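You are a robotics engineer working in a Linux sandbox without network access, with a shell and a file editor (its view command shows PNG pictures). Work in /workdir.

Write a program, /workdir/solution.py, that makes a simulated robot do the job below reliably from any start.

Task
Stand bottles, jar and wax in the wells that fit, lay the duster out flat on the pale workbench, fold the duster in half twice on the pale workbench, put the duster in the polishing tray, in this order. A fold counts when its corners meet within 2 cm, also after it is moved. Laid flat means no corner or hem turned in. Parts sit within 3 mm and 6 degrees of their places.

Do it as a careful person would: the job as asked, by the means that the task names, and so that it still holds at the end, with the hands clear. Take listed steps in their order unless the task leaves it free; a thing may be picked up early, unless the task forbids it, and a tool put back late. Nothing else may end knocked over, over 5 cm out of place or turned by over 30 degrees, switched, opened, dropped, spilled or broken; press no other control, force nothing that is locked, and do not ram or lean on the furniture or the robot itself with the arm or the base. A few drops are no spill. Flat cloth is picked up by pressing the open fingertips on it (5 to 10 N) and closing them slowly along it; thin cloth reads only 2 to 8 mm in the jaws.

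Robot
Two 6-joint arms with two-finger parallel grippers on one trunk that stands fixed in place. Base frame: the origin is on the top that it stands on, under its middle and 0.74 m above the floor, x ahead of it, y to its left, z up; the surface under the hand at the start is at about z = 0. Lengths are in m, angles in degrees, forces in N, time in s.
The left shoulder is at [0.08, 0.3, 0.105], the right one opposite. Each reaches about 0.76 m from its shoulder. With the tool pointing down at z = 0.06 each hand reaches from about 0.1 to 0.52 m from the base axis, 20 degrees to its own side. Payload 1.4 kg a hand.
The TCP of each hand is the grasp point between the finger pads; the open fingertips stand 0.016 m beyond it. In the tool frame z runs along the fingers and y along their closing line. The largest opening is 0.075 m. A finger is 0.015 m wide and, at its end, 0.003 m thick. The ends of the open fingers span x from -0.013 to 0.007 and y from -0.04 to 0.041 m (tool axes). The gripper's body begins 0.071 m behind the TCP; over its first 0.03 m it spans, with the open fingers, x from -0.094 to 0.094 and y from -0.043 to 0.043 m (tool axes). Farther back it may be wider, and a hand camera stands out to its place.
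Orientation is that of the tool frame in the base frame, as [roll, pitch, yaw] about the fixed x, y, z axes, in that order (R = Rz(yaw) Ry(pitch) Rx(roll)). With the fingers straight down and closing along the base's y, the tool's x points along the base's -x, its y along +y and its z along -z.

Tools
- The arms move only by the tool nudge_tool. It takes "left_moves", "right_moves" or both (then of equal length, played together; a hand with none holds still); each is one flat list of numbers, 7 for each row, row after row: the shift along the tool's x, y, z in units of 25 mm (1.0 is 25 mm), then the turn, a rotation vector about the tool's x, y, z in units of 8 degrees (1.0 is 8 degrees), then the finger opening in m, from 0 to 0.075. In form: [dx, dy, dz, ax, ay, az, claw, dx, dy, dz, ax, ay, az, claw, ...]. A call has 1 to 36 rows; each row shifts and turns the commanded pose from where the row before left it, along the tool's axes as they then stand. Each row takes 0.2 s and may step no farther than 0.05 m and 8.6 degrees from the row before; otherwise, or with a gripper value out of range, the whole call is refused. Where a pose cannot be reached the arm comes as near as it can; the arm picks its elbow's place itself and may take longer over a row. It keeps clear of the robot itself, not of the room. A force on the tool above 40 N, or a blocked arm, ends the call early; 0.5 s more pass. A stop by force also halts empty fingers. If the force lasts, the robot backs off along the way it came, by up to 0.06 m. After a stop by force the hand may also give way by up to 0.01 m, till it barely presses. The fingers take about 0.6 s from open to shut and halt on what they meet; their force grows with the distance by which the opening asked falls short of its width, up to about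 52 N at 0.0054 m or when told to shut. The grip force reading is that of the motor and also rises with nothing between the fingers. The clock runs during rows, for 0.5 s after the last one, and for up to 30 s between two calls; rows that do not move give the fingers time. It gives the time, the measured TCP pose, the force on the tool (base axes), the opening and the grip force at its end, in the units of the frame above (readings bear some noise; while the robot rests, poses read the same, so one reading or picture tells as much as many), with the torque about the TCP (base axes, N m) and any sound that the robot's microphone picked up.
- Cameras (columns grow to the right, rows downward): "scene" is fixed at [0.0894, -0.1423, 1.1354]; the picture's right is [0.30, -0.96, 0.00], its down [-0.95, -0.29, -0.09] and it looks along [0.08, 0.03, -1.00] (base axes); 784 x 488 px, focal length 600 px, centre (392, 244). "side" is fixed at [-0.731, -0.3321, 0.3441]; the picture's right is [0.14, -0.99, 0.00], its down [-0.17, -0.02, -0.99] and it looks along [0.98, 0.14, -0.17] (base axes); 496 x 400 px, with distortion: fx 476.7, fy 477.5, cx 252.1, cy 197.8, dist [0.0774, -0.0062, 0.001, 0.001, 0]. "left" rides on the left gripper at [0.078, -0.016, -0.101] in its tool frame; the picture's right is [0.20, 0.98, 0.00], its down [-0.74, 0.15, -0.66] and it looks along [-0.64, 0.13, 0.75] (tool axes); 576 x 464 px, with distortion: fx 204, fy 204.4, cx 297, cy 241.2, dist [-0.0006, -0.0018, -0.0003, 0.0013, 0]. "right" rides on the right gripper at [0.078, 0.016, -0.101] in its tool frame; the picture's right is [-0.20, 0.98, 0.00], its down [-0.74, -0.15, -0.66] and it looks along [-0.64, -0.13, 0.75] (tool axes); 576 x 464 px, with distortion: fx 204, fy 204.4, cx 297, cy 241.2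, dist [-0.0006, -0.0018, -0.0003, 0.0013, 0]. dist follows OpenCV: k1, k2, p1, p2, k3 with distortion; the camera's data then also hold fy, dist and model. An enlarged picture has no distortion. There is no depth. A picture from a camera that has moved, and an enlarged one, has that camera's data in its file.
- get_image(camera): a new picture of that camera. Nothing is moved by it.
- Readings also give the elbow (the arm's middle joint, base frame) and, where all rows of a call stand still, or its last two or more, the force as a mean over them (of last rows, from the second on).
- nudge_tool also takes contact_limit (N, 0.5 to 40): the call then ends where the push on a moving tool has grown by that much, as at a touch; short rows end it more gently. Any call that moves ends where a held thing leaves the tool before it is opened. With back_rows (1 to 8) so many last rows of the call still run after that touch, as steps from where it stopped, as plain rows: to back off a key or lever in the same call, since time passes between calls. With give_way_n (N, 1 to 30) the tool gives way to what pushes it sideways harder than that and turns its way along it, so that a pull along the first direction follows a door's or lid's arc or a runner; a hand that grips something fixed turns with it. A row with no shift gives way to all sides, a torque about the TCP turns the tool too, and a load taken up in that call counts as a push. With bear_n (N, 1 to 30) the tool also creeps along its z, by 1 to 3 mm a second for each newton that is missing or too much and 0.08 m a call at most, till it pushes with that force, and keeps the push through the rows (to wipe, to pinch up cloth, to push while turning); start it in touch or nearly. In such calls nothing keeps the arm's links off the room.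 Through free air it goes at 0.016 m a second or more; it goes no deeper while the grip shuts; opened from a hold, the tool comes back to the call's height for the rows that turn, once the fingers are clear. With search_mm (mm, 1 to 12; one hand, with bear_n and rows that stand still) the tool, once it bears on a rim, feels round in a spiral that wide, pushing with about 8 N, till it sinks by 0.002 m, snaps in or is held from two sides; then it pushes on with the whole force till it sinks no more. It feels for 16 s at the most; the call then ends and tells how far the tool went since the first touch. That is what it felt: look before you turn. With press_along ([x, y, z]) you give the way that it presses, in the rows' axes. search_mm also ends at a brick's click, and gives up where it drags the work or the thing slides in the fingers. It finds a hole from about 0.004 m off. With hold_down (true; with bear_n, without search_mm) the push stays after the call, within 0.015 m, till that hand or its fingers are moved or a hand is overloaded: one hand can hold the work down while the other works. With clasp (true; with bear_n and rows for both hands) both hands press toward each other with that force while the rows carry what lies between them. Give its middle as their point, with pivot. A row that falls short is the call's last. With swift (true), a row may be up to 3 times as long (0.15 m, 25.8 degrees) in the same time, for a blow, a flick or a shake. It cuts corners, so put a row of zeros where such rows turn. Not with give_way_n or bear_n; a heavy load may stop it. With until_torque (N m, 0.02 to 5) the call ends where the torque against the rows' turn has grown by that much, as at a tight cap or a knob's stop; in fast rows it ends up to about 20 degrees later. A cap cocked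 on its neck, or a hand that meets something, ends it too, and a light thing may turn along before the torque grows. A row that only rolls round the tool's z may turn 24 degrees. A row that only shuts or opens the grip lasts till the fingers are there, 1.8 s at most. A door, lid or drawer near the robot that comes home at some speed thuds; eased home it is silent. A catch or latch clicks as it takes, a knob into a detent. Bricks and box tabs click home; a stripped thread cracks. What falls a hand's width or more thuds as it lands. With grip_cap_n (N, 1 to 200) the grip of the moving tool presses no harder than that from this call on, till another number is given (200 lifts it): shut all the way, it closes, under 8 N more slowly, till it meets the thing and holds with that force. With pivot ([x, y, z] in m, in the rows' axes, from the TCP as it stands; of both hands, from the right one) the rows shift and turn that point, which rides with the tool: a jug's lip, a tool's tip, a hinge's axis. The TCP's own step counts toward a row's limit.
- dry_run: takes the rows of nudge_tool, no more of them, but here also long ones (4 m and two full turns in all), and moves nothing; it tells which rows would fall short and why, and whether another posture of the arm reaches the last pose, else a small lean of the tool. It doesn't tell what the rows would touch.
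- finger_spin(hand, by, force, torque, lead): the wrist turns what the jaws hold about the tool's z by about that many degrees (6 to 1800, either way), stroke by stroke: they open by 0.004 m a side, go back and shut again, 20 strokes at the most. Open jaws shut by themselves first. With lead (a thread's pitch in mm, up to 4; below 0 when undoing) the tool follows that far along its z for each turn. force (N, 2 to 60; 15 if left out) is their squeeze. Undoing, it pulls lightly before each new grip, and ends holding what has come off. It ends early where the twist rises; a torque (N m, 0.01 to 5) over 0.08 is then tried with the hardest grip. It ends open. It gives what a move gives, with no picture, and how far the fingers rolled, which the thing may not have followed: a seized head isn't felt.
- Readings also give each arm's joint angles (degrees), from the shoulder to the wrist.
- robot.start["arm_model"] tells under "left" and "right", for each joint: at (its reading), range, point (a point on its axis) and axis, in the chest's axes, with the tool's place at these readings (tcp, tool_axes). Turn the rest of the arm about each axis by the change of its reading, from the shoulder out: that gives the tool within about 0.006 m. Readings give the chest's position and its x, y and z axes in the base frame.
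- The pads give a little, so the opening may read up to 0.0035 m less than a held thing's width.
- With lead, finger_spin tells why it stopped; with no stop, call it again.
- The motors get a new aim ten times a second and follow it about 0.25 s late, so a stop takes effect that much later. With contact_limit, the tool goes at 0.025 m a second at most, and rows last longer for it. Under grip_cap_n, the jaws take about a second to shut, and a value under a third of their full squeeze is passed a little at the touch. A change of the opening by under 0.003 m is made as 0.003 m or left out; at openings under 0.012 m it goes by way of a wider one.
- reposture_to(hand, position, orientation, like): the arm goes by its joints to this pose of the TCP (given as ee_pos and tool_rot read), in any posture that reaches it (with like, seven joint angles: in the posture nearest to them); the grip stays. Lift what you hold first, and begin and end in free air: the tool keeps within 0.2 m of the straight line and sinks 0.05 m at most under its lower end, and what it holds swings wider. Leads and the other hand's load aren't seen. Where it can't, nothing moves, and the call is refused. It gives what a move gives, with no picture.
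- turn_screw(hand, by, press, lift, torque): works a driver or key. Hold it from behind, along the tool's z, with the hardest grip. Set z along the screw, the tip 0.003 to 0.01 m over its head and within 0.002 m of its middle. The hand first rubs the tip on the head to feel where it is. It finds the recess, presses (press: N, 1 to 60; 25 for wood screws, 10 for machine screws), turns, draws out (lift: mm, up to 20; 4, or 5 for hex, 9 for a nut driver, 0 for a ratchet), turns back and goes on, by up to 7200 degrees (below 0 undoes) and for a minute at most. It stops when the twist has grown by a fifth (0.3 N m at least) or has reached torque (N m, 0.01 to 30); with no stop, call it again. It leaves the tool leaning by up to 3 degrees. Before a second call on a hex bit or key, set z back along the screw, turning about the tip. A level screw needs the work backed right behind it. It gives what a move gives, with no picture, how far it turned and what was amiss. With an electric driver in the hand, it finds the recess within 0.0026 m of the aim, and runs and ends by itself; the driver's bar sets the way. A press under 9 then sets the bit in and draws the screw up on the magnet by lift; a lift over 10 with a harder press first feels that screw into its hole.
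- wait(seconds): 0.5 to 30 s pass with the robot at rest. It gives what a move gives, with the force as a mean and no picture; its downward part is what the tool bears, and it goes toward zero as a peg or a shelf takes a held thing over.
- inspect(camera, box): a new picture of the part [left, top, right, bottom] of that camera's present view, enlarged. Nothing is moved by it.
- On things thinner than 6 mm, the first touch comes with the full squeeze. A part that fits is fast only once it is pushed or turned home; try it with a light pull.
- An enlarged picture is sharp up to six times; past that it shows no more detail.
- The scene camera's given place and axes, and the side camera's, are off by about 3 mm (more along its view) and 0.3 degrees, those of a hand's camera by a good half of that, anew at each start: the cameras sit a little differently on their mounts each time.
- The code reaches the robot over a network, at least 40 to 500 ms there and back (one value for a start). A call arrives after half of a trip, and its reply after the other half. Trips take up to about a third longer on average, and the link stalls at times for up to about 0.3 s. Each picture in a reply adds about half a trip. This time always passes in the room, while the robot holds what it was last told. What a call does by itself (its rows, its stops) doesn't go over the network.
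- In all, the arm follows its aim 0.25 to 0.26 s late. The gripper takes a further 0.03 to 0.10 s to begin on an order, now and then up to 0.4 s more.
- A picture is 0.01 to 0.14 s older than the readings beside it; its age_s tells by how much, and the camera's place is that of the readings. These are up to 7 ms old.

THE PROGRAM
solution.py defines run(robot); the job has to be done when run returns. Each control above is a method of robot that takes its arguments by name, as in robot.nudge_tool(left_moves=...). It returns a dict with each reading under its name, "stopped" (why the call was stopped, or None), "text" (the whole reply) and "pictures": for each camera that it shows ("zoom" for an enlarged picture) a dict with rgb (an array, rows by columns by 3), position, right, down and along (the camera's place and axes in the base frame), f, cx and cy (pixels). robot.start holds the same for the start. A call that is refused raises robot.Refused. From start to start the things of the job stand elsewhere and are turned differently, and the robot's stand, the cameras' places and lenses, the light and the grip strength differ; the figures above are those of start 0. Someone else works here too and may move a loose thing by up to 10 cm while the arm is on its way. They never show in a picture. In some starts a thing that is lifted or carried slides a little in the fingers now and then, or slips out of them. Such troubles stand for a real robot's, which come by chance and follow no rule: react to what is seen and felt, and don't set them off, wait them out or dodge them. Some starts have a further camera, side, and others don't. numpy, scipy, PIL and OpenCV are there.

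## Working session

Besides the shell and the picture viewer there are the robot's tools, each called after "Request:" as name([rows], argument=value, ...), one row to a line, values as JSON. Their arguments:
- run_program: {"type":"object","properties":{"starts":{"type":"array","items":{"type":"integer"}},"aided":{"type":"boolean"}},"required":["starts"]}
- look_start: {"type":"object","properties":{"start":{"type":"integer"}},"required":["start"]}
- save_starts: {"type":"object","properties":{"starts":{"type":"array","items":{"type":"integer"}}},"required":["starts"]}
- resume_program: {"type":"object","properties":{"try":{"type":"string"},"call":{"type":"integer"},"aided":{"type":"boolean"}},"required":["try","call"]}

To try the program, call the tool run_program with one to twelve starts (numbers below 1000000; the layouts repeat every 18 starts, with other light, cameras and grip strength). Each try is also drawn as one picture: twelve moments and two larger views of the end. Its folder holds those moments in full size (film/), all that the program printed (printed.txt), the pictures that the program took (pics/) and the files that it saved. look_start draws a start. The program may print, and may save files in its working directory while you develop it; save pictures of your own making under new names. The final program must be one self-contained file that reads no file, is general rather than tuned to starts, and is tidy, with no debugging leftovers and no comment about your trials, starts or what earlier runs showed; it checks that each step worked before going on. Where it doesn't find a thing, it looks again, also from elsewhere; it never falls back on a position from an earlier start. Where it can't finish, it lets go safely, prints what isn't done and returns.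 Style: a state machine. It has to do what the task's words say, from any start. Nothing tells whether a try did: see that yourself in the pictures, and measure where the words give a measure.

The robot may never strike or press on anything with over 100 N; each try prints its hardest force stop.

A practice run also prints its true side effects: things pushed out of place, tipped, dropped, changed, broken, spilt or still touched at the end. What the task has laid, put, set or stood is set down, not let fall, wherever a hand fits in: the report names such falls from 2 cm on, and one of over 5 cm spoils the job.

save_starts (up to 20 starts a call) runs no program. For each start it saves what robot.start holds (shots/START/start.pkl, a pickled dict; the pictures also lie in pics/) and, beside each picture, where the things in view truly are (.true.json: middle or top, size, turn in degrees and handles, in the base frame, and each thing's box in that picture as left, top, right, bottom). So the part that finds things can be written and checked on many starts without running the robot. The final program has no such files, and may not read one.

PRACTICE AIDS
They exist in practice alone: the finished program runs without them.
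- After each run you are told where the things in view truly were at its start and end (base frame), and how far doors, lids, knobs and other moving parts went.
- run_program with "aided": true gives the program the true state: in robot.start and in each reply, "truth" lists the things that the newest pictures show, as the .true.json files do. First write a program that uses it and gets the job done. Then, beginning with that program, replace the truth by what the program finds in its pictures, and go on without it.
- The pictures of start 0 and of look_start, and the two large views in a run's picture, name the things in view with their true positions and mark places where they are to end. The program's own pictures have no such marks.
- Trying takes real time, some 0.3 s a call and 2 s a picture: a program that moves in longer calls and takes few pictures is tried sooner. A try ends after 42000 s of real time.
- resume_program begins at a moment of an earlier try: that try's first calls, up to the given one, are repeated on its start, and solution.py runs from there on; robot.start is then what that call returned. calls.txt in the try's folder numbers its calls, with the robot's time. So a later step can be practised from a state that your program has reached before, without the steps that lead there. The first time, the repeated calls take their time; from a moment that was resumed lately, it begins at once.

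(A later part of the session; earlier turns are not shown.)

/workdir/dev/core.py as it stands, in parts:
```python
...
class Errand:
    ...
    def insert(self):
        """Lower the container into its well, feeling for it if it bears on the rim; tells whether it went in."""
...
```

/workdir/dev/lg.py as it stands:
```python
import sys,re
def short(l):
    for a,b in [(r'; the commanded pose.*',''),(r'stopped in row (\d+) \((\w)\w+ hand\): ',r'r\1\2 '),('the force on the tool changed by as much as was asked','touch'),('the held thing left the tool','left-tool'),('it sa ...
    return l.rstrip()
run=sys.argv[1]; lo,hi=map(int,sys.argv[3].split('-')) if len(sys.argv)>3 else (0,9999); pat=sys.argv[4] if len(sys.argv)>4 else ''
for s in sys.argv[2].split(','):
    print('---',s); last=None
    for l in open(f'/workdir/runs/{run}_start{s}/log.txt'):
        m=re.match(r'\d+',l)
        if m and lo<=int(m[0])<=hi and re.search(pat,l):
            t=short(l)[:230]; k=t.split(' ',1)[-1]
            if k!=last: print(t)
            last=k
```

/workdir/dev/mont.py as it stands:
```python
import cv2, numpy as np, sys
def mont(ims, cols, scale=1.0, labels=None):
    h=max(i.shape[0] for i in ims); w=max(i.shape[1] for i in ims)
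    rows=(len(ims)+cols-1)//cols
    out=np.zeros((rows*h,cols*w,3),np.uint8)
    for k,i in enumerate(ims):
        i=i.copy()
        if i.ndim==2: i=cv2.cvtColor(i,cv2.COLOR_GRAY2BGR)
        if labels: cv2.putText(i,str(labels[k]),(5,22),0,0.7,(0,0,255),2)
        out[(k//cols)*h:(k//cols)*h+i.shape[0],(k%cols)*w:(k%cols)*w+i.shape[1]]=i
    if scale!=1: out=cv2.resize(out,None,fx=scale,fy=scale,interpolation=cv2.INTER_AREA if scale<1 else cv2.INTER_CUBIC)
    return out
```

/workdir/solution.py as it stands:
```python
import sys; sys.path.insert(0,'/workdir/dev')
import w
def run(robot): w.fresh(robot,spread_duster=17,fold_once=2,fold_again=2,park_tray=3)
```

```bash
cd /workdir && cat parts/85_fold.py parts/90_job.py dev/w.py
```

```text
# ------------------------------------------- folding the duster and putting it away

HALF, HEM_DEPTH, PACKET = SIDE / 2, 0.03, 0.002
STRIP_X, FOLD_EDGE_Y, LOADING_Y = 0.215, 0.02, -0.135


def is_flat(outline):
    return outline.share > 0.92 and Sheet(outline).fits(SIDE, SIDE, 0.017, 0.02, 0.011)


def is_strip(outline):
    return Sheet(outline).fits(SIDE, HALF, 0.02, 0.012, 0.014)


def is_packet(outline):
    return Sheet(outline).fits(HALF, HALF, 0.022, 0.015, 0.016)


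class Wish:
    """Where a hand's fingertips are to be, and the tool axes liked there.

    Give tells how readily the hand turns away from these: about the vertical, the closing line and the tool's x.
    """

    def __init__(self, arm, place, R, width=0.0, give=(4, 10, 12)):
        self.arm, self.place, self.R, self.width, self.give = arm, place, R, width, np.array(give, float)

    def pitched(self, angle):
        """The turns that swing the fingertips outward by about that angle."""
        turn = self.R.T @ vec(toward(self.arm.bearing(self.place) - 90), 0) * angle
        return vec(0, turn[1], turn[0]) / self.give * (self.give > 1)

    def pose(self, turns):
        a, b, c = turns * self.give
        R = rot_z(a) @ self.R @ rot_y(b) @ rot_x(c)
        return self.place - R @ FINGERTIP, R


FIXED = 0.01, 0.01, 0.01


def grant(room, stations):
    """For each station's wishes, the nearest poses that the arms can take side by side."""
    def lacks(wishes, turns):
        parts, balls = [], []
        for wish, own in zip(wishes, turns.reshape(-1, 3)):
            q = wish.arm.joints_for(*wish.pose(own))
            gap = room.clearance(wish.arm, q, wish.width, touching=True, others=False)
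            parts += [6 - np.minimum(q - JOINT_LOW, JOINT_HIGH - q), 7 - 1000 * gap]
            balls.append(wish.arm.spheres(q, wish.width))
        return np.maximum(vec(*parts, 32 - 1000 * ball_gap(*balls) if len(balls) == 2 else 0), 0)

    def best(wishes, firsts):
        fits = [least_squares(lambda x: vec(x - 5, 3 * lacks(wishes, x - 5)), first + 5, max_nfev=60, xtol=1e-4, ftol=1e-3)
                for first in firsts]
        return min(fits, key=lambda fit: fit.cost).x - 5

    course, turns, random = [], None, np.random.default_rng(0)
    for wishes in stations:
        if turns is not None:
            turns = best(wishes, [turns])
        if turns is None or lacks(wishes, turns).max() > 1:
            turns = best(wishes, [vec(*(wish.pitched(angle) for wish in wishes)) + random.normal(0, 1, 3 * len(wishes))
                                  for angle in range(0, 56, 5)])
        if lacks(wishes, turns).max() > 3:
            raise Setback(f"the hands cannot get to {np.round(wishes[0].place, 2)}")
        course.append([wish.pose(own) for wish, own in zip(wishes, turns.reshape(-1, 3))])
    return course


class Folder:
    """Folds the duster by lifting it along the line of the fold and laying it down, and draws it into the tray."""

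    def __init__(self, hands):
        self.hands, self.room, self.rig = hands, hands.room, hands.rig
        self.side = self.room.open_side
        self.near, self.far = self.rig.arms[::self.side]

    def fold_sheet(self, outline):
        """The first fold: it leaves a strip that lies across the robot's front with its open edge away."""
        hands, arms = self.hands, self.rig.arms
        right, left = Sheet(outline).ends(vec(0, 1))
        along = unit(left - right)
        spots = outline.on_check_line(left - 0.015 * along, -along), outline.on_check_line(right + 0.015 * along, along)
        turn, span = heading(spots[0] - spots[1]) - 90, dist(*spots) + 0.004
        pinches = hands.together(*(hands.pinches(arm, spot, turn - 90 * arm.side, PINCH) for arm, spot in zip(arms, spots)))
        if pinches is None:
            raise Setback("the middles of the duster's sides are out of reach")
        hands.take(pinches)
        hands.carry(arms, [bar(np.mean(spots, 0), 0.19, span, (-90, 90), turn)], 0.02)
        stations = (0.29, 0.19), (0.3, 0.16), (0.12, 0.07), (0.05, 0.025), (0, 0.008)
        hands.carry(arms, [bar(vec(STRIP_X + x, 0.025 * self.side), z, span, (-90, 90)) for x, z in stations])
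        hands.let_go(arms, 0.02)

    def come_over(self, pinch, height):
        """Bring a hand over its spot, the other tilting away if it already holds the cloth."""
        arm, other, pose = pinch.arm, self.rig.other(pinch.arm), pinch.pose(height)
        wishes = [Wish(arm, vec(pinch.spot, 0.065), pinch.R, pinch.width, (10, 10, 10))]
        if other.holding:
            place = vec(other.tip()[:2], 0.025)
            aside = grant(self.room, [[Wish(other, place, upright(other.attitude[0])),
                                       Wish(arm, vec(pinch.spot, 0.008), pose[1], pinch.width, FIXED)]])[0][0]
            other.follow([aside], step=0.015)
            other.settle(*aside)
            wishes.append(Wish(other, place, aside[1], give=FIXED))
        self.room.travel(arm, arm.joints_for(*grant(self.room, [wishes])[0][0]), pinch.width)
        if arm.follow([pose], step=0.015):
            raise Setback("the fingers met something on their way down")
        arm.settle(*pose)

    def upright_pinch(self, arm, spot, yaw, width, **options):
        for lean in sorted(range(-12, 13, 3), key=abs):
            pinch = Pinch(arm, spot, yaw, lean, width, **options)
            if slack(arm.joints_for(*pinch.pose(0.022))) > 3:
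                return pinch
        raise Setback(f"the {arm.name} hand cannot stand upright on the duster")

    def ruck(self, pinch):
        """Take both layers: short strokes make them stand up between the fingers, which then close in the air."""
        hands, arm = self.hands, pinch.arm
        self.come_over(pinch, 0.014)
        arm.follow([pinch.pose(0.006)], step=0.008)
        for end in (0.045, 0.04):
            arm.hold(OPEN, 3)
            hands.stroke([pinch], closing(OPEN, end, 0.005), 8)
            arm.follow([pinch.pose(0.012)] * 2, step=0.008)
        arm.hold(np.array([0.032, 0.024, 0.016, 0, 0, 0]), 6)
        hands.clamp([pinch], 0.0)

    def grip_hem(self, pinch):
        """Take an edge of the packet, one finger on the bench and one on the cloth."""
        self.come_over(pinch, 0.022)
        pinch.arm.follow([pinch.pose(0.011)], step=0.008)
        self.hands.stroke([pinch], closing(pinch.width), 6)
        self.hands.clamp([pinch], 0.012)

    def abreast(self, x, span, stations):
        """The poses of both hands, one behind the other along x, for stations (y, z, opening)."""
        return grant(self.room, [[Wish(arm, vec(x + (span if arm is self.near else -span) / 2, self.side * y, z), upright(0), width)
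                                  for arm in self.rig.arms] for y, z, width in stations])

    def release(self, course, width):
        """Open the fingers while moving on, so that the held edge drops ahead."""
        arms = self.rig.arms
        paths = lines(arms, course, 0.006, 7.5)
        self.rig.play(arms, paths, np.minimum(0.013 + 0.01 * np.arange(len(paths[0])), width))
        for arm in arms:
            arm.holding = False

    def fold_strip(self, outline):
        """The second fold: it leaves a packet with the new fold toward the tray."""
        closed, loose = Sheet(outline).ends(vec(1, 0))
        across, longer_on_top = unit(loose - closed), vec(0, 0.003 * self.side)
        spots = (outline.on_check_line(loose - 0.018 * across, -across) + longer_on_top,
                 outline.on_check_line(closed + 0.022 * across, across) + 2 * longer_on_top)
        pinches = [self.upright_pinch(arm, spot, heading(spots[0] - spots[1]), OPEN) for arm, spot in zip((self.near, self.far), spots)]
        (x, y), span = np.mean(spots, 0) * [1, self.side], dist(*spots) + 0.003
        lift = [(y, z, 0) for z in (0.03, 0.08, 0.13, 0.17)]
        lay = [(y, z, 0) for y, z in ((0.1, 0.17), (0.17, 0.165), (0.25, 0.16), (0.245, 0.135), (0.15, 0.09), (0.08, 0.05), (0.045, 0.025), (0.025, 0.013))]
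        leave = [(0.01, 0.02, 0.03), (-0.02, 0.022, 0.03), (-0.045, 0.028, 0.03), (-0.05, 0.07, 0.03)]
        course = self.abreast(x, span, lift + lay + leave)
        for pinch in pinches:
            self.ruck(pinch)
        self.hands.run(self.rig.arms, lines(self.rig.arms, course[:4] + course[3:4] * 3, 0.02, 7.5))
        self.hands.run(self.rig.arms, lines(self.rig.arms, course[4:-4], 0.025, 7.5))
        self.release(course[-4:], 0.03)

    def loading_place(self):
        """Where the tray stands to take the packet, and the x of the middle of its free floor there."""
        yaw = self.room.tray.yaw + wrap(90 - self.room.tray.yaw, 180)
        offset = (rot_z(yaw)[:2, :2] @ FREE_FLOOR)[0]
        return vec(0.3 - 0.6 * offset, self.side * LOADING_Y, yaw), 0.3 + 0.4 * offset

    def misplacement(self, sheet):
        """The way from where the packet lies to where both hands reach its fold and the tray can come alongside."""
        return vec(self.loading_place()[1] - sheet.middle[0], self.side * FOLD_EDGE_Y - sheet.ends(vec(0, self.side))[0][1])

    def push_packet(self, sheet):
        pinch = next(self.hands.pinches(self.near, sheet.middle, 0, OPEN, self.misplacement(sheet)), None)
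        if pinch is None:
            raise Setback("the folded duster is out of reach")
        self.hands.push([pinch])

    def draw_into_tray(self, outline):
        """Take the packet by its fold, draw it over the rim, and lay it on the tray's floor."""
        corners = Sheet(outline).corners
        inner, outer = sorted(corners[np.argsort(self.side * corners[:, 1])[:2]], key=lambda corner: corner[0])
        along, width = unit(outer - inner), HEM_DEPTH + 0.007
        inward = self.side * toward(heading(along) + 90)
        pinches = [self.upright_pinch(arm, outline.edge_from(place, inward) + (HEM_DEPTH - width / 2) * inward, heading(along),
                                      width, drift=inward * width / 2, step=PACKET)
                   for arm, place in ((self.near, outer - 0.021 * along), (self.far, inner + 0.021 * along))]
        (x, y), span = (pinches[0].end + pinches[1].end) / 2 * [1, self.side], dist(pinches[0].end, pinches[1].end) + 0.002
        goal_x, end = self.room.tray.to_base(vec(FREE_FLOOR, 0))[:2] * [1, self.side] - [0, 0.068]
        lift = self.abreast(x, span, [(y + 0.003, 0.03, 0), (y + 0.01, 0.06, 0)])
        draw = [(stop, 0.065, 0) for stop in np.linspace(y - 0.03, end + 0.03, 5)] + [(end + 0.008, 0.04, 0), (end, 0.024, 0)]
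        course = self.abreast(goal_x, span, draw + [(end - 0.01, 0.034, 0.026), (end - 0.02, 0.05, 0.026), (end - 0.02, 0.09, 0.026)])
        for pinch in pinches:
            self.grip_hem(pinch)
        self.hands.run(self.rig.arms, lines(self.rig.arms, lift + course[:-3], 0.015, 7.5))
        self.release(course[-3:], 0.026)

# ------------------------------------------------------------ the state machine

class Job:
    """The states of the job; each does one step, checks what it finds, and names the state that follows."""

    def __init__(self, robot):
        self.rig, self.tray = Rig(robot), Tray(make_containers())
        self.room = Room(self.rig, self.tray)
        self.hands = Hands(self.room)
        self.spreader = self.folder = self.home = None

    def look(self):
        ys = sorted(y * self.room.open_side for y in (-0.17, 0.3))
        return see_duster(self.room, (0.1, ys[0]), (min(self.room.front, 0.56), ys[1]))

    def survey(self):
        rig, room, tray = self.rig, self.room, self.tray
        scene = rig.picture("scene")
        room.survey(scene)
        if tray.find(scene) < 0.3:
            room.clear_view(patch((0.1, -0.25), (0.55, 0.25)))
            raise Setback("the tray is not to be seen")
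        tray.find_containers(scene)
        find_containers(room)
        return "calibrate"

    def calibrate(self):
        for arm in self.rig.arms:
            if not arm.calibrated:
                find_tray(self.room)
                calibrate(self.room, arm)
        return "stand_containers"

    def stand_containers(self):
        find_containers(self.room)
        if all(map(self.tray.seated, self.tray.containers)):
            return "park_tray"
        next_errand(self.room).run()
        return "stand_containers"

    def park_tray(self):
        room, tray = self.room, self.tray
        if self.home is None:
            self.home = vec(tray.middle, tray.yaw)
            room.open_side = 1 if search_duster(room).middle[1] > 0 else -1
            self.spreader, self.folder = Spreader(self.hands), Folder(self.hands)
        find_tray(room)
        slide_tray(room, vec(0.28, -0.295 * room.open_side, tray.yaw + wrap(90 - tray.yaw, 180)))
        return "fetch_duster"

    def fetch_duster(self):
        rim = search_duster(self.room).rim
        if abs(rim[:, 1].mean() - self.spreader.centre_y) > 0.17:
            self.spreader.toss(see_duster(self.room, rim.min(0) - 0.02, rim.max(0) + 0.02, level=0.015))
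        return "spread_duster"

    def spread_duster(self):
        outline = self.look()
        if abs(outline.rim[:, 1].mean() - self.spreader.centre_y) > 0.22:
            return "fetch_duster"
        if is_flat(outline):
            return "fold_once"
        self.spreader.step(outline)
        return "spread_duster"

    def fold_once(self):
        outline = self.look()
        if not is_flat(outline):
            return "spread_duster"
        self.folder.fold_sheet(outline)
        return "fold_again"

    def fold_again(self):
        outline = self.look()
        if not is_strip(outline):
            return "spread_duster"
        self.folder.fold_strip(outline)
        return "bring_tray"

    def bring_tray(self):
        outline = self.look()
        if not is_packet(outline):
            return "park_tray"
        if abs(self.folder.misplacement(Sheet(outline))).max() > 0.01:
            self.folder.push_packet(Sheet(outline))
            return "bring_tray"
        find_tray(self.room)
        slide_tray(self.room, self.folder.loading_place()[0], 0.008)
        return "stow_duster"

    def stow_duster(self):
        outline = self.look()
        if not is_packet(outline) or self.tray.gap(outline.rim).min() == 0:
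            return "return_tray"
        if abs(self.folder.misplacement(Sheet(outline))).max() > 0.02:
            return "bring_tray"
        self.folder.draw_into_tray(outline)
        return "return_tray"

    def return_tray(self):
        room, tray = self.room, self.tray
        find_containers(room)
        outline = see_duster(room, tray.outline().min(0)[:2], tray.outline().max(0)[:2], level=FLOOR + 0.004)
        tray.cloth = tray.to_local(np.column_stack([outline.rim, 0 * outline.rim[:, 0]]))[:, :2]
        if not is_packet(outline) or (abs(tray.cloth) > TRAY_INNER + 0.002).any():
            return "park_tray"
        if dist(tray.middle, self.home[:2]) > 0.02 or abs(wrap(tray.yaw - self.home[2])) > 6:
            slide_tray(room, self.home, 0.015)
            return "return_tray"
        return "done" if all(map(tray.seated, tray.containers)) else "stand_containers"

    def let_go(self):
        """Bring what the hands hold down to the bench, open them, and raise them."""
        rig, held = self.rig, self.hands.holders()
        if held and max(arm.tip()[2] for arm in held) > 0.05:
            middle = np.mean([arm.tip()[:2] for arm in held], 0)
            way = np.clip(middle, (0.2, -0.1), (0.33, 0.1)) - middle
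            with contextlib.suppress(Setback):
                self.hands.carry(held, [[vec(arm.tip()[:2] + way, 0.04, *arm.attitude) for arm in held]])
            with contextlib.suppress(Setback):
                rig.rise(held, 0.04 - min(arm.tip()[2] for arm in held), contact_limit=15)
        low = [arm for arm in rig.arms if arm in held or arm.tip()[2] < 0.04]
        if low:
            with contextlib.suppress(Setback):
                self.hands.let_go(low)


# For each state: how often it may be entered, and what is not done if the job ends there.
STATES = {"survey": (3, "nothing is done"),
          "calibrate": (4, "nothing is done"),
          "stand_containers": (16, "the containers are not all in their wells"),
          "park_tray": (8, "the duster is not laid flat, folded or put away"),
          "fetch_duster": (12, "the duster is not laid flat, folded or put away"),
          "spread_duster": (40, "the duster is not laid flat, folded or put away"),
          "fold_once": (8, "the duster is not folded or put away"),
          "fold_again": (8, "the duster is not folded twice or put away"),
          "bring_tray": (14, "the duster is not in the tray"),
          "stow_duster": (6, "the duster is not in the tray"),
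          "return_tray": (10, "the tray is not back in its place")}


def run(robot):
    job, state, entered = Job(robot), "survey", dict.fromkeys(STATES, 0)
    while state != "done":
        entered[state] += 1
        if entered[state] > STATES[state][0]:
            print("Not finished:", STATES[state][1])
            return
        try:
            state = getattr(job, state)()
        except (Setback, robot.Refused) as trouble:
            print(f"{state}: {trouble}")
            job.let_go()
"""dev wrapper round the real program: logs, overlays, checkpoints"""
from h import *
import core
from core import *
import traceback
class G: rec=None; job=None; t0=time.time(); stop=None
def log(*a):
    with open('log.txt','a') as f: print(G.rec.n if G.rec else '',*a,file=f)
def mm(a): return str(np.rint(1000*np.asarray(a,float)).astype(int).tolist()).replace(' ','')
def corners():
    d=G.rec.truth.get('duster',{}); return np.array(d.get('own_corners',np.zeros((4,3))))
def gaps():
    C=corners(); return [int(1000*dist(C[i],C[j])) for i,j in itertools.combinations(range(4),2)]
class QuietRec(Rec):
    def __getattr__(s,name):
        if name.startswith('__'): raise AttributeError(name)
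        def call(**k):
            rep=getattr(s.r,name)(**k); s.n+=1; s.note(rep); s.last=rep
            if s.save and name in('get_image','inspect'):
                c=list(rep['pictures'].values())[0]; f=f"v{s.n:04d}_{k['camera']}{'z' if name=='inspect' else ''}"
                cv2.imwrite(f+'.png',c['rgb'][...,::-1])
                json.dump({**{a:(b.tolist() if hasattr(b,'tolist') else b) for a,b in c.items() if a!='rgb'},'truth':rep.get('truth'),'r':s.readings},open(f+'.json','w'))
            if name in('nudge_tool','wait'):
                odd=[l for l in rep['text'].split('\n') if l.strip() and not l.startswith(('clock','left_','right_','chest','left joints','right joints','stops so far'))]
                if odd: log('   !',' | '.join(odd)[:260])
                s.readings={a:b for a,b in rep.items() if a.startswith(('left','right'))}
            return rep
        return call
def wrap_fn(owner,name,after=None,before=None):
    f=getattr(owner,name)
    def g(*a,**k):
        if before: before(*a,**k)
        r=f(*a,**k)
        if after: after(r,*a,**k)
        return r
    g.__name__=name; setattr(owner,name,g)
def overlay(o,*a,**k):
    d=G.rec.truth.get('duster',{}); g=o.grid; im=o.rgb[::-1,::-1,::-1].copy()
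    def uv(q): i=g.index(q); return (int(g.shape[1]-1-i[1]),int(g.shape[0]-1-i[0]))
    for k,q in enumerate(d.get('own_corners',[])): cv2.circle(im,uv(q),3,(255,0,0),1); cv2.putText(im,str(k),uv(q),0,0.5,(255,0,0),1)
    for t in o.tips(): cv2.line(im,uv(t.place),uv(t.place+0.02*toward(t.inward)),(0,0,255),1)
    try: s=Sheet(o); fit=f'{mm(s.lengths)} stray {1000*s.stray:.0f} whole {int(s.whole)}'
    except Exception as e: fit=repr(e)
    G.last=(f'o{G.rec.n:04d}.png',im,uv); cv2.imwrite(G.last[0],im)
    log('see',mm(corners()),d.get('lies_open'),'top',d.get('top_z'),'share %.2f'%o.share,fit,gaps())
def note_take(H,P,*a,**k):
    C=corners(); log('take',[(p.arm.name[0],mm(p.spot),int(p.yaw),p.lean,'c%d:%d'%(np.linalg.norm(C[:,:2]-p.spot,axis=1).argmin(),1000*np.linalg.norm(C[:,:2]-p.spot,axis=1).min())) for p in P])
    if hasattr(G,'last'):
        f,im,uv=G.last
        for p in P:
            a,b=(uv(p.spot+k*p.width/2*toward(p.yaw+90)) for k in(1,-1)); cv2.line(im,a,b,(0,150,0) if p.arm.side>0 else (150,0,150),2)
        cv2.imwrite(f,im)
def install():
    wrap_fn(core,'see_duster',overlay)
    wrap_fn(Hands,'take',lambda r,H,P,*a,**k:log('  widths',[p.arm.reading('width') for p in P]),note_take)
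    wrap_fn(Spreader,'lay_outward',before=lambda s,p:log('  outward span %.3f turn %d'%(p.span,p.turn)))
    wrap_fn(Spreader,'lay_inward',before=lambda s,p,*g:log('  inward',*g,'span %.3f turn %d'%(p.span,p.turn)))
    wrap_fn(Errand,'run',before=lambda e:log('errand',e.thing.name,e.arm.name,e.lean,np.round(e.yaws),len(e.stops)))
    wrap_fn(Errand,'insert',lambda r,e:log('  insert',r,mm(e.arm.pose()[0]-e.pose(e.room.tray.well(e.thing),0)[0]),e.arm.reading('width')))
    wrap_fn(Container,'fit_top',lambda r,t,cam,l,top:log('  top',mm(r[0]-top[:2]),'%.2f'%r[1]) if cam['position'][2]<0.5 else 0)
    wrap_fn(core,'find_containers',lambda r,room:log('wells',[mm((t.foot-room.tray.well(t))[:2]) for t in room.tray.containers],mm(room.tray.middle),'%.0f'%room.tray.yaw))
    wrap_fn(core,'slide_tray',lambda r,room,g:log('slid',mm(room.tray.middle),'%.0f'%room.tray.yaw,'front %.3f'%room.front))
    def peek(tag):
        def f(r,F,*a,**k):
            rig=F.rig; at=np.mean([a.tip() for a in rig.arms if a.tip()[2]<0.25],0)
            pts=np.array([vec(at[:2]+[a*.13,b*.13],z) for a in(-1,1) for b in(-1,1) for z in(0,at[2]+0.03)])
            if 'side' in G.rec.start['pictures']: rig.close_up('side',G.rec.start['pictures']['side'],pts)
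            else: rig.close_up('scene',rig.scene,pts)
            log(' ',tag,[a.reading('width') for a in rig.arms],[mm(a.tip()) for a in rig.arms],mm(corners()),gaps())
        return f
    for n in('ruck','grip_hem'): wrap_fn(Folder,n,peek(n))
    wrap_fn(Folder,'release',peek('released'),lambda F,*a:peek('laid')(0,F))
    wrap_fn(Hands,'push',before=lambda H,P:log('push',[(mm(p.spot),mm(p.drift[:2]),p.yaw,p.lean) for p in P]))
    wrap_fn(Spreader,'toss',before=lambda *a:log('toss'))
    for name in STATES:
        def make(name,f=getattr(Job,name)):
            def g(job):
                G.job=job; rec=job.rig.robot; job.rig.robot=None
                pickle.dump((job,name,rec.n,rec.truth),open(f'ck{rec.n:04d}.pkl','wb')); job.rig.robot=rec
                log('==',name,'t=%.0f wall %.0f cpu %.0f'%(rec.clock,time.time()-G.t0,time.process_time()))
                if name==G.stop: return 'done'
                try: return f(job)
                except Exception as e:
                    log('  XX',repr(e),'<',' < '.join(fr.name for fr in traceback.extract_tb(e.__traceback__)[::-1] if fr.name!='g')); raise
            g.__name__=name; return g
        setattr(Job,name,make(name))
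def fresh(robot,stop=None,**limits):
    for k,v in limits.items(): STATES[k]=(v,STATES[k][1])
    G.rec=QuietRec(robot); G.stop=stop; install(); core.run(G.rec); log('end')
def load_job(robot,run,n):
    job,name,n,tr=pickle.load(open(f'/workdir/runs/{run}/ck{n:04d}.pkl','rb')); G.rec=job.rig.robot=QuietRec(robot,n); G.rec.truth=tr; G.job=job
    return job,name
```

```bash
cd /workdir && ls runs/085_start3 | head -50 | tr '\n' ' '; echo; for s in 0 1 3 9; do grep '==' runs/085_start$s/log.txt | tail -1; done; python3 dev/lg.py 085 3 240-380 | cut -c1-260
```

```text
calls.txt ck0000.pkl ck0004.pkl ck0061.pkl ck0080.pkl ck0099.pkl ck0117.pkl ck0138.pkl ck0140.pkl ck0169.pkl ck0189.pkl ck0203.pkl ck0229.pkl ck0252.pkl ck0273.pkl ck0299.pkl ck0302.pkl ck0318.pkl ck0359.pkl ck0362.pkl ck0364.pkl ck0365.pkl ck0388.pkl ck0408.pkl ck0432.pkl ck0450.pkl ck0476.pkl ck0499.pkl ck0524.pkl ck0554.pkl ck0576.pkl ck0601.pkl film.png log.txt o0174.png o0191.png o0205.png o0232.png o0255.png o0277.png o0302.png o0303.png o0321.png o0362.png o0366.png o0391.png o0411.png o0435.png o0453.png o0479.png 
353 == bring_tray t=839 wall 1906 cpu 31
239 == stand_containers t=418 wall 419 cpu 44
601 == spread_duster t=1366 wall 4476 cpu 46
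653 == spread_duster t=1319 wall 4076 cpu 51
--- 3
242 widths [0.0018, 0.0021]
247 inward False span 0.264 turn -74
252 == spread t=518
255 see [[460,-166,1],[226,-128,4],[221,178,1],[469,186,1]] 0.76 top 0.029 share 0.73 [319,266,351,285] stray 24 whole 1 [237, 418, 352, 306, 397, 248]
255 take [(l, [433,174], -92, 0, c3:38), (r, [421,-145], 87, 0, c0:44)]
265 widths [0.0018, 0.0021]
270 outward span 0.338 turn -2
273 == spread t=569
277 see [[591,-142,1],[360,-158,3],[323,181,1],[576,195,10]] 0.69 top 0.027 share 0.67 [346,229,345,261] stray 15 whole 1 [231, 419, 337, 341, 413, 253]
277 take [(l, [357,173], -84, 0, c2:35), (r, [389,-140], 95, 0, c1:33)]
287 widths [0.0018, 0.0018]
292 inward True span 0.334 turn 5
299 == spread t=635
302 see [[494,-151,1],[140,-154,7],[135,201,1],[489,200,1]] 0.99 top 0.007 share 0.98 [353,354,348,350] stray 6 whole 1 [354, 502, 351, 355, 497, 354]
302 == fold_once t=643
303 see [[494,-151,1],[140,-154,7],[135,201,1],[489,200,1]] 0.99 top 0.007 share 0.98 [355,354,347,350] stray 7 whole 1 [354, 502, 351, 355, 497, 354]
303 take [(l, [308,187], -89, 0, c2:173), (r, [311,-134], 90, 0, c1:172)]
314 widths [0.0018, 0.0018]
318 == fold_again t=680
321 see [[385,-154,2],[384,-153,1],[377,204,1],[377,198,2]] 0.51 top 0.012 share 0.49 [355,174,353,174] stray 5 whole 1 [1, 358, 352, 357, 351, 6]
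335 ruck [0.0047, 0.0198] [[360,30,5], [271,-221,203]] [[411,-103,1],[405,-114,1],[398,165,1],[404,141,2]] [12, 268, 244, 279, 255, 24]
354 ruck [0.0031, 0.0026] [[361,30,26], [225,27,7]] [[390,-99,1],[370,-119,1],[381,157,1],[388,136,2]] [28, 256, 235, 276, 255, 22]
357 laid [0.0031, 0.0026] [[359,22,18], [224,31,12]] [[401,126,2],[368,140,1],[389,150,1],[393,135,4]] [35, 26, 12, 23, 25, 15]
359 released [0.0299, 0.0299] [[362,-51,75], [225,-50,64]] [[401,125,2],[368,140,1],[391,145,1],[395,131,5]] [36, 22, 9, 23, 28, 15]
359 == bring_tray t=786
362 see [[401,125,2],[368,140,1],[391,145,1],[395,131,5]] 0.27 top 0.033 share 0.25 [178,191,174,177] stray 19 whole 1 [36, 22, 9, 23, 28, 15]
362 == park_tray t=794
364 slid [286,-292] 90 front 0.603
364 == fetch_duster t=797
365 == spread t=797
366 see [[401,125,2],[368,140,1],[391,145,1],[395,131,5]] 0.27 top 0.033 share 0.25 [178,191,174,177] stray 19 whole 1 [36, 22, 9, 23, 28, 15]
366 take [(l, [222,14], -4, 30, c1:192), (r, [351,-1], 130, 35, c0:135)]
379 widths [0.0018, 0.0029]
```

```bash
cd /workdir && python3 dev/lg.py 085 9 300-390 | cut -c1-260; cat dev/h.py dev/lg.py dev/mv.py
```

```text
--- 9
300 widths [0.0019, 0.0019]
305 inward True span 0.322 turn 4
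312 == spread t=590
315 see [[130,205,5],[134,-146,12],[485,-153,3],[482,199,1]] 1.0 top 0.012 share 0.98 [355,351,351,351] stray 5 whole 1 [351, 504, 352, 351, 490, 352]
315 == fold_once t=596
316 see [[130,205,5],[134,-146,12],[485,-153,3],[482,199,1]] 1.0 top 0.012 share 0.98 [351,355,351,351] stray 6 whole 1 [351, 504, 352, 351, 490, 352]
316 take [(l, [310,185], -89, 0, c3:172), (r, [312,-136], 90, 0, c2:174)]
326 widths [0.0019, 0.0019]
330 == fold_again t=629
333 see [[374,205,1],[373,-152,1],[374,-155,4],[374,199,6]] 0.51 top 0.006 share 0.50 [353,176,356,176] stray 5 whole 1 [357, 360, 7, 4, 351, 354]
347 ruck [0.0035, 0.0198] [[362,26,8], [281,-219,202]] [[395,159,1],[396,-106,1],[399,-109,4],[394,154,6]] [265, 268, 7, 5, 260, 263]
366 ruck [0.0035, 0.0026] [[362,26,28], [226,30,6]] [[382,141,1],[369,-107,1],[370,-111,3],[380,137,5]] [248, 252, 5, 4, 244, 248]
369 laid [0.0035, 0.0026] [[361,23,19], [225,25,8]] [[370,153,4],[379,141,5],[386,134,1],[369,152,6]] [15, 25, 2, 10, 14, 25]
371 released [0.0301, 0.0304] [[362,-52,74], [227,-50,63]] [[370,153,4],[379,141,4],[387,134,1],[370,152,7]] [15, 25, 3, 11, 14, 25]
371 == bring_tray t=715
374 see [[370,153,4],[379,141,4],[387,134,1],[370,152,7]] 0.26 top 0.019 share 0.25 [172,175,191,174] stray 16 whole 1 [15, 25, 3, 11, 14, 25]
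374 push [([292,66], [23,42], 0, 0)]
380 == bring_tray t=733
382 see [[386,188,4],[394,176,5],[401,169,1],[385,186,7]] 0.28 top 0.019 share 0.25 [172,177,191,174] stray 17 whole 1 [14, 24, 3, 10, 13, 24]
382 == park_tray t=735
384 slid [283,-293] 90 front 0.563
384 == fetch_duster t=738
385 == spread t=738
386 see [[386,188,4],[394,176,5],[401,169,1],[385,186,7]] 0.28 top 0.019 share 0.25 [174,172,177,191] stray 17 whole 1 [14, 24, 3, 10, 13, 24]
386 take [(l, [358,25], -90, 15, c2:150), (r, [229,46], 0, 40, c3:209)]
"""dev harness: counting wrapper, checkpoints, picture dumps"""
import sys,pickle,json,glob,os,time; sys.path.insert(0,'/workdir/dev')
import numpy as np, cv2
np.set_printoptions(precision=3,suppress=True,linewidth=170)
class Rec:
    def __init__(s,robot,n=0,save=True):
        s.r=robot; s.n=n; s.start=robot.start; s.Refused=robot.Refused; s.truth={}; s.save=save; s.clock=0; s.readings=None; s.note(robot.start)
    def note(s,rep):
        for t in rep.get('truth') or []:
            if t['name'] not in s.truth or ('centre' in t)==('centre' in s.truth[t['name']]): s.truth[t['name']]=t
        s.clock=rep.get('clock',getattr(s,'clock',0))
    def __getattr__(s,name):
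        if name.startswith('__'): raise AttributeError(name)
        def call(**k):
            rep=getattr(s.r,name)(**k); s.n+=1; s.note(rep); s.last=rep
            if s.save and name in('get_image','inspect'):
                c=list(rep['pictures'].values())[0]; f=f"v{s.n:04d}_{k['camera']}{'z' if name=='inspect' else ''}"
                cv2.imwrite(f+'.png',c['rgb'][...,::-1])
                json.dump({**{a:(b.tolist() if hasattr(b,'tolist') else b) for a,b in c.items() if a!='rgb'},'truth':rep.get('truth'),'r':getattr(s,'readings',None)},open(f+'.json','w'))
            if name in('nudge_tool','wait'):
                odd=[l for l in rep['text'].split('\n') if l.strip() and not l.startswith(('clock','left_','right_','chest','left joints','right joints','stops so far'))]
                if odd: print(f'   !{s.n}',' | '.join(odd)[:330])
            if name in('nudge_tool','wait'): s.readings={a:b for a,b in rep.items() if a.startswith(('left','right'))}
            return rep
        return call
def checkpoint(rig,obj,tag=''):
    rec=rig.robot; rig.robot=None
    pickle.dump((rig,obj,rec.n,rec.truth),open(f'ck{rec.n:04d}.pkl','wb')); rig.robot=rec; print('CK',rec.n,tag,'t=%.0f'%rec.clock)
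def restore(robot,run,n):
    rig,obj,n,tr=pickle.load(open(f'/workdir/runs/{run}/ck{n:04d}.pkl','rb')); rig.robot=Rec(robot,n); rig.robot.truth=tr; return rig,obj
def load(f):
    c=json.load(open(f[:-4]+'.json')); c['rgb']=cv2.imread(f)[...,::-1].copy()
    for k in('position','right','down','along'): c[k]=np.array(c[k])
    return c
import sys,re
def short(l):
    for a,b in [(r'; the commanded pose.*',''),(r'stopped in row (\d+) \((\w)\w+ hand\): ',r'r\1\2 '),('the force on the tool changed by as much as was asked','touch'),('the held thing left the tool','left-tool'),('it sank and bears again, or is held from two sides','sank'),(r'the \w+ tool went since the first touch','went'),(r' \(the readings are from after the stop\)',''),(r' wall \d+ cpu \d+',''),('spread_duster','spread'),('stand_containers','stand'),('XX Setback','XX'),("'",''),(r'  +',' ')]: l=re.sub(a,b,l)
    return l.rstrip()
run=sys.argv[1]; lo,hi=map(int,sys.argv[3].split('-')) if len(sys.argv)>3 else (0,9999); pat=sys.argv[4] if len(sys.argv)>4 else ''
for s in sys.argv[2].split(','):
    print('---',s); last=None
    for l in open(f'/workdir/runs/{run}_start{s}/log.txt'):
        m=re.match(r'\d+',l)
        if m and lo<=int(m[0])<=hi and re.search(pat,l):
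            t=short(l)[:230]; k=t.split(' ',1)[-1]
            if k!=last: print(t)
            last=k
import sys,glob,os; sys.path.insert(0,'/workdir/dev')
from mont import *
run=sys.argv[1]; pat=sys.argv[2] if len(sys.argv)>2 else 'v*'; cols=int(sys.argv[3]) if len(sys.argv)>3 else 3; sc=float(sys.argv[4]) if len(sys.argv)>4 else 0.6
fs=[]
for r in sorted(glob.glob(f'/workdir/runs/{run}')):
  for p in pat.split(','): fs+=sorted(glob.glob(f'{r}/{p}.png')+glob.glob(f'{r}/{p}.jpg'))
a=int(sys.argv[5]) if len(sys.argv)>5 else 0; b=int(sys.argv[6]) if len(sys.argv)>6 else 40
print(len(fs)); fs=fs[a:b]
cv2.imwrite('/workdir/view/m.png',mont([cv2.imread(f) for f in fs],cols,sc,[(f.split('/')[3].split('start')[1]+':' if '*' in run else '')+os.path.basename(f)[:-4] for f in fs]))
```

```bash
cd /workdir && python3 dev/lg.py 085 9 480-660 'see|ruck|laid|rele|==|XX|push' | cut -c1-230; python3 dev/lg.py 085 0 270-360 'see|ruck|laid|rele|==|XX|push'| cut -c1-230; ls runs/085_start3/v03* runs/085_start9/v03[3-8]* runs/085_start0/v03* | grep png | tr '\n' ' '
```

```text
--- 9
480 == spread t=948
483 see [[547,-146,18],[322,-161,1],[310,183,1],[522,192,4]] 0.66 top 0.028 share 0.64 [346,220,357,240] stray 7 whole 1 [226, 405, 339, 344, 405, 212]
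505 == spread t=1007
508 see [[482,-152,4],[128,-154,1],[129,201,1],[485,200,1]] 1.0 top 0.006 share 0.98 [353,349,353,351] stray 6 whole 1 [354, 499, 352, 355, 502, 356]
508 == fold_once t=1013
509 see [[482,-152,4],[128,-154,1],[129,201,1],[485,200,1]] 1.0 top 0.006 share 0.98 [353,349,353,351] stray 6 whole 1 [354, 499, 352, 355, 502, 356]
521 == fold_again t=1043
524 see [[370,-153,5],[371,-156,5],[374,201,1],[374,199,4]] 0.5 top 0.006 share 0.50 [174,354,174,354] stray 3 whole 1 [3, 354, 352, 357, 355, 3]
538 ruck [0.0029, 0.0198] [[359,27,7], [282,-219,203]] [[399,-105,4],[393,-118,6],[398,158,1],[397,153,4]] [14, 263, 258, 276, 271, 5]
555 ruck [0.0029, 0.0026] [[359,27,27], [225,33,7]] [[381,-107,3],[370,-120,5],[380,145,1],[380,143,3]] [17, 252, 250, 265, 263, 2]
558 laid [0.0029, 0.0026] [[357,24,17], [224,30,11]] [[393,131,1],[347,156,1],[372,156,1],[369,159,3]] [52, 32, 36, 25, 22, 4]
560 released [0.0304, 0.0301] [[359,-50,74], [224,-51,64]] [[393,131,1],[347,156,1],[372,156,1],[369,159,4]] [52, 32, 37, 25, 22, 5]
560 == bring_tray t=1126
563 see [[393,131,1],[347,156,1],[372,156,1],[369,159,4]] 0.27 top 0.019 share 0.26 [173,185,196,170] stray 22 whole 1 [52, 32, 37, 25, 22, 5]
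563 == park_tray t=1132
565 == fetch_duster t=1135
566 == spread t=1135
567 see [[393,131,1],[347,156,1],[372,156,1],[369,159,4]] 0.27 top 0.019 share 0.26 [174,185,196,170] stray 22 whole 1 [52, 32, 37, 25, 22, 5]
583 XX(the arms would meet) < poses < course < carry < lay_inward < step < spread
587 == spread t=1178
590 see [[397,-117,1],[399,-43,6],[352,21,1],[391,104,1]] 0.19 top 0.062 share 0.16 [187,199,294,78] stray 111 whole 1 [74, 145, 221, 79, 147, 91]
602 XX(the arms would meet) < poses < course < carry < hang < step < spread
604 == spread t=1217
607 see [[361,-138,1],[393,-35,11],[352,6,2],[400,88,1]] 0.19 top 0.054 share 0.16 [172,137,104,297] stray 66 whole 1 [108, 144, 229, 58, 123, 95]
633 == spread t=1276
636 see [[218,-162,4],[473,-131,15],[467,209,1],[257,172,2]] 0.8 top 0.027 share 0.77 [333,282,353,281] stray 19 whole 1 [257, 446, 336, 340, 372, 213]
653 == spread t=1319
656 see [[324,-156,1],[516,-140,20],[519,199,3],[308,181,1]] 0.7 top 0.02 share 0.67 [338,240,358,243] stray 5 whole 1 [193, 405, 337, 339, 382, 211]
--- 0
288 == spread t=654
291 see [[140,112,16],[470,163,1],[527,-186,1],[175,-233,9]] 0.97 top 0.016 share 0.95 [340,353,349,341] stray 8 whole 1 [334, 488, 346, 353, 493, 355]
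291 == fold_once t=661
292 see [[140,112,16],[470,163,1],[527,-186,1],[175,-233,9]] 0.97 top 0.016 share 0.95 [340,353,349,342] stray 8 whole 1 [334, 488, 346, 353, 493, 355]
306 == fold_again t=710
309 see [[373,147,1],[374,151,2],[377,-202,3],[358,-186,1]] 0.5 top 0.016 share 0.48 [173,349,170,352] stray 7 whole 1 [4, 349, 333, 353, 337, 24]
323 ruck [0.0199, 0.0034] [[276,226,203], [364,-30,6]] [[391,117,1],[392,118,2],[410,-141,1],[385,-129,1]] [1, 258, 246, 259, 247, 27]
339 ruck [0.009, 0.0031] [[228,-34,6], [364,-30,26]] [[359,122,1],[360,121,1],[396,-133,1],[374,-118,1]] [1, 257, 240, 256, 239, 26]
342 laid [0.0092, 0.0031] [[226,-27,8], [357,-25,19]] [[380,-158,1],[380,-152,1],[381,-137,26],[376,-123,2]] [6, 32, 35, 29, 29, 28]
344 released [0.03, 0.0297] [[227,49,63], [359,50,73]] [[378,-161,1],[378,-155,1],[379,-140,25],[374,-126,2]] [6, 31, 35, 28, 29, 27]
344 == bring_tray t=811
347 see [[378,-161,1],[378,-155,1],[379,-140,25],[374,-126,2]] 0.27 top 0.025 share 0.25 [174,178,177,173] stray 7 whole 1 [6, 31, 35, 28, 29, 27]
347 push [([289,-76], [25,-32], 0, 0)]
353 == bring_tray t=839
355 see [[397,-188,1],[397,-182,1],[398,-167,25],[393,-153,2]] 0.27 top 0.025 share 0.25 [176,178,179,174] stray 8 whole 1 [6, 31, 35, 28, 29, 27]
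runs/085_start0/v0309_scenez.png runs/085_start0/v0323_sidez.png runs/085_start0/v0339_sidez.png runs/085_start0/v0342_sidez.png runs/085_start0/v0344_sidez.png runs/085_start0/v0347_scenez.png runs/085_start0/v0355_scenez.png runs/085_start0/v0357_scenez.png runs/085_start0/v0370_scenez.png runs/085_start3/v0302_scenez.png runs/085_start3/v0303_scenez.png runs/085_start3/v0321_scenez.png runs/085_start3/v0335_sidez.png runs/085_start3/v0354_sidez.png runs/085_start3/v0357_sidez.png runs/085_start3/v0359_sidez.png runs/085_start3/v0362_scenez.png runs/085_start3/v0364_scenez.png runs/085_start3/v0365_scene.png runs/085_start3/v0366_scenez.png runs/085_start3/v0391_scenez.png runs/085_start9/v0333_scenez.png runs/085_start9/v0347_sidez.png runs/085_start9/v0366_sidez.png runs/085_start9/v0369_sidez.png runs/085_start9/v0371_sidez.png runs/085_start9/v0374_scenez.png runs/085_start9/v0382_scenez.png runs/085_start9/v0384_scenez.png runs/085_start9/v0385_scene.png runs/085_start9/v0386_scenez.png 
```

```bash
cd /workdir && python3 - <<'E'
import sys; sys.path.insert(0,'dev')
from mont import *
import glob,os
fs=['runs/085_start3/o0321.png','runs/085_start3/o0362.png','runs/085_start9/o0333.png','runs/085_start9/o0374.png']
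fs+=[f for f in sorted(glob.glob('runs/085_start9/o05[2-6]*.png'))][:3]
print(fs)
cv2.imwrite('view/m.png',mont([cv2.imread(f) for f in fs],4,1.1,[f[5:] for f in fs]))
E
```

```text
['runs/085_start3/o0321.png', 'runs/085_start3/o0362.png', 'runs/085_start9/o0333.png', 'runs/085_start9/o0374.png', 'runs/085_start9/o0524.png', 'runs/085_start9/o0563.png', 'runs/085_start9/o0567.png']
```

View /workdir/view/m.png

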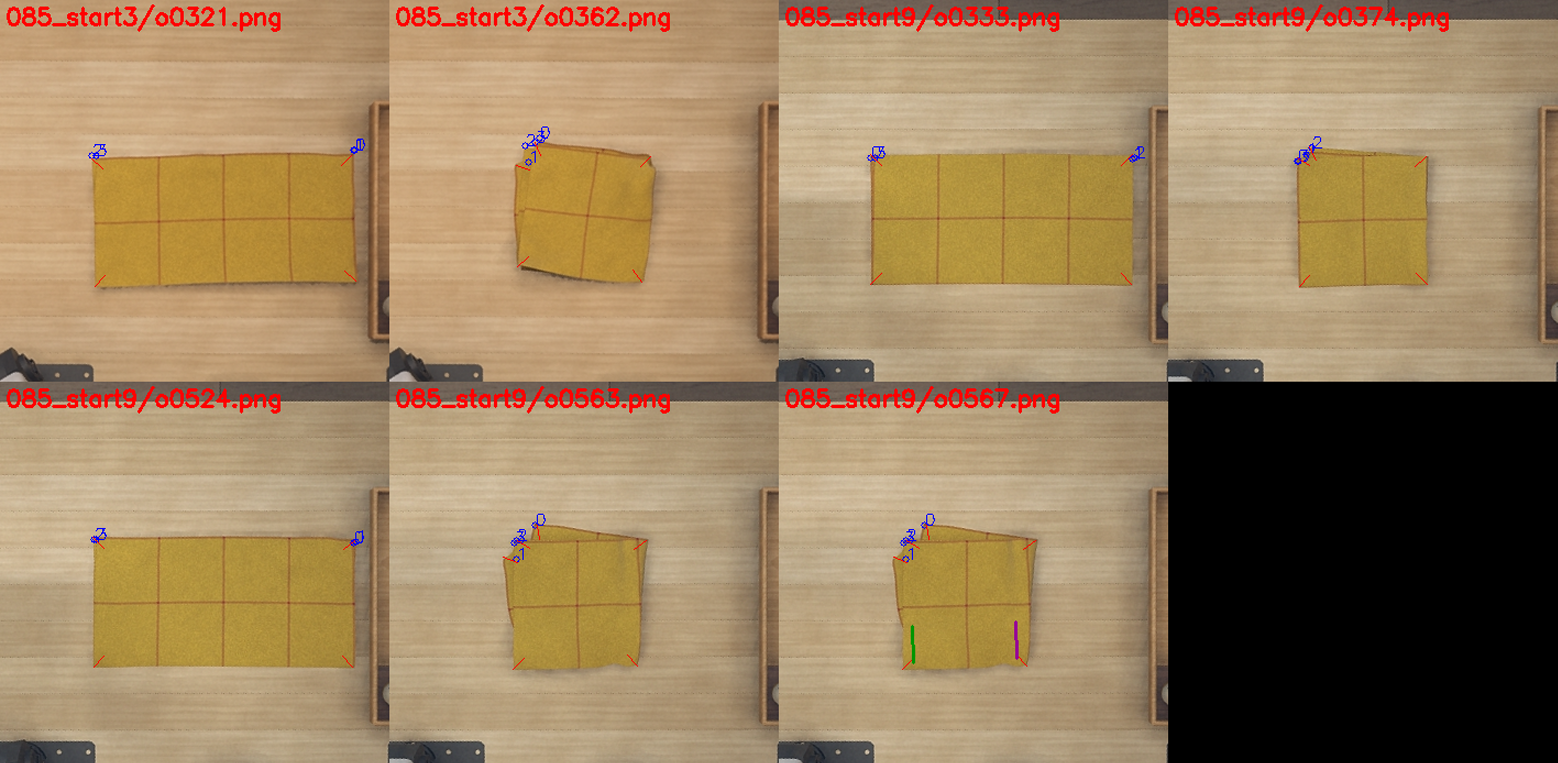

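```bash
cd /workdir && ls -d runs/07[6-9]* runs/08[0-3]*; cat runs/077*/solution.py; cat runs/077*/printed.txt | cut -c1-220 | head -70
```

```text
runs/076_start9
runs/077_start9
runs/078_start9
runs/079_start9
runs/080_start9
runs/081_start9
runs/082_start9
runs/083_start9
import sys; sys.path.insert(0,'/workdir/dev')
from ex import *
def probe(x,a,spot,yaw):
    p=Pinch(a,spot,yaw,0,0.0); x.room.travel(a,p.postures()[0][0],0.0); a.follow([p.pose(0.02)],step=0.02); a.settle(*p.pose(0.02)); a.follow([p.pose(0.008)],step=0.008)
    a.hold(rows=10,bear_n=5); z=a.tip()[2]; a.shift(0.03*UP); return round(1e3*z,1)
def edge(x,a,place,inward,depth,t,tag,ks):
    """place: point on the edge; inward: unit vector into the cloth"""
    H=x.H; w=depth+0.009
    p=min((p for s in(90,-90) for p in itertools.islice(H.pinches(a,place+(depth-w/2)*inward,heading(inward)+s,w,inward*w/2),1)),key=lambda p:abs(p.lean)+abs(wrap(p.yaw-a.bearing(place)))/10)
    print(tag,'yaw',int(p.yaw),'lean',p.lean)
    p.R=rot(np.cross(vec(inward,0),UP)*np.degrees(t/w))@p.R; p.p=vec(p.spot,0)-p.R@FINGERTIP
    x.room.travel(a,p.postures()[0][0],w); a.follow([p.pose(0.02)],step=0.02); a.settle(*p.pose(0.02)); a.follow([p.pose(0.007)],step=0.008)
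    x.rig.picture('scene'); C0=x.C
    def note():
        zoom(x,a,tag+'_%d'%(1e4*a.reading('width')),(240,150,360,246)); x.rig.picture('scene'); print('  ',a.reading('width'),'%.2f'%(vec(a.reading('wrist_torque'))@p.R[:,0]),str(np.rint((x.C-C0)*1000).astype(int)[ks].tolist()))
    H.stroke([p],[w]*10,9); note()
    H.stroke([p],list(np.arange(w,0.0135,-0.004)),9); note()
    last=a.width; H.stroke([p],[last,0,0,0],9); a.hold(rows=2,grip_cap_n=40); note(); a.shift(0.035*UP,grip_cap_n=200); note()
    a.shift(-0.031*UP); a.hold(0.035,2); a.shift(0.03*UP); note()
def run(robot):
    x=X(robot,'066_start9',970); H=x.H; x.show=0; x.look('0')
    u,v=toward(135.5),toward(45.5); A=vec(.243,.238)
    z=[probe(x,x.L,A-0.1*u+k*0.02*v,-45) for k in (1,-1)]; print(z); t=float(np.clip(z[1]-z[0],1,4))/1000
    def corners(tag):
        x.look(tag); q=[c.place for c in x.o.corners()]; return max(q,key=lambda p:p[1]),max(q,key=lambda p:p[0]),min(q,key=lambda p:p[1]),min(q,key=lambda p:p[0])
    A,B,M2,M1=corners('1')
    edge(x,x.L,A-0.014*u,-v,0.022,t,'Av22',[1,2])
    edge(x,x.R,B-0.014*v,u,0.034,t,'Bu34',[0,3])
    A,B,M2,M1=corners('2')
    edge(x,x.R,M2+0.014*v,u,0.026,t,'M2u26',[0,3])
    edge(x,x.R,M1-0.014*u,v,0.028,t,'M1v28',[1,2])
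    x.look('3')
971 0 [[499,-13,1],[243,238,1],[244,239,7],[495,-7,1]] 0.52 0.50 
[np.float64(-1.2), np.float64(0.6)]
988 1 [[499,-13,1],[243,238,1],[244,239,7],[495,-7,1]] 0.52 0.50 
Av22 yaw -44 lean 0
   0.031 -0.08 [[0, 0, -1], [0, -1, 0]]
   0.0154 0.13 [[-1, -1, 0], [-2, -2, 0]]
   0.0074 0.16 [[-9, -5, 3], [-10, -6, 2]]
   0.0022 -0.04 [[-14, -12, 34], [-15, -13, 30]]
   0.0352 -0.02 [[-1, 1, 0], [-6, 0, 5]]
Bu34 yaw 45 lean 15
   0.0429 0.12 [[1, 0, 0], [2, -1, 0]]
   0.0154 -0.15 [[3, -3, 0], [6, -6, 0]]
   0.0006 -0.02 [[0, 0, 0], [1, 2, 0]]
   !1030 stopped in row 1 (right hand): the held thing left the tool; the commanded pose is now the measured one
   0.0006 -0.01 [[4, -1, 0], [6, 1, 0]]
   0.0346 0.01 [[13, -6, 0], [15, -4, 0]]
1040 2 [[507,-4,1],[247,236,1],[246,236,9],[505,3,1]] 0.52 0.49 
M2u26 yaw 45 lean 0
   0.0346 0.13 [[0, 0, 0], [0, 0, 0]]
   !1049 stopped in row 6 (right hand): the held thing left the tool; the commanded pose is now the measured one
   0.0134 -0.18 [[4, -4, 0], [3, -11, 1]]
   0.0019 -0.06 [[5, -12, 0], [4, -21, 1]]
   0.0019 0.01 [[5, -15, 0], [0, -29, 1]]
   0.0349 0.06 [[5, -15, 0], [1, -28, 1]]
M1v28 yaw 135 lean 0
   0.0378 -0.29 [[0, 0, 0], [0, 0, 0]]
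   0.016 -0.09 [[0, 0, 0], [1, -1, 0]]
   0.0 -0.12 [[4, 1, 0], [6, 1, -1]]
   !1083 stopped in row 1 (right hand): the held thing left the tool; the commanded pose is now the measured one
   0.0 0.03 [[4, 2, 0], [6, 2, -1]]
   0.0349 0.06 [[-8, -3, 0], [-6, -3, -1]]
1092 3 [[512,-15,1],[242,218,1],[245,217,3],[505,-21,2]] 0.5 0.48 
```

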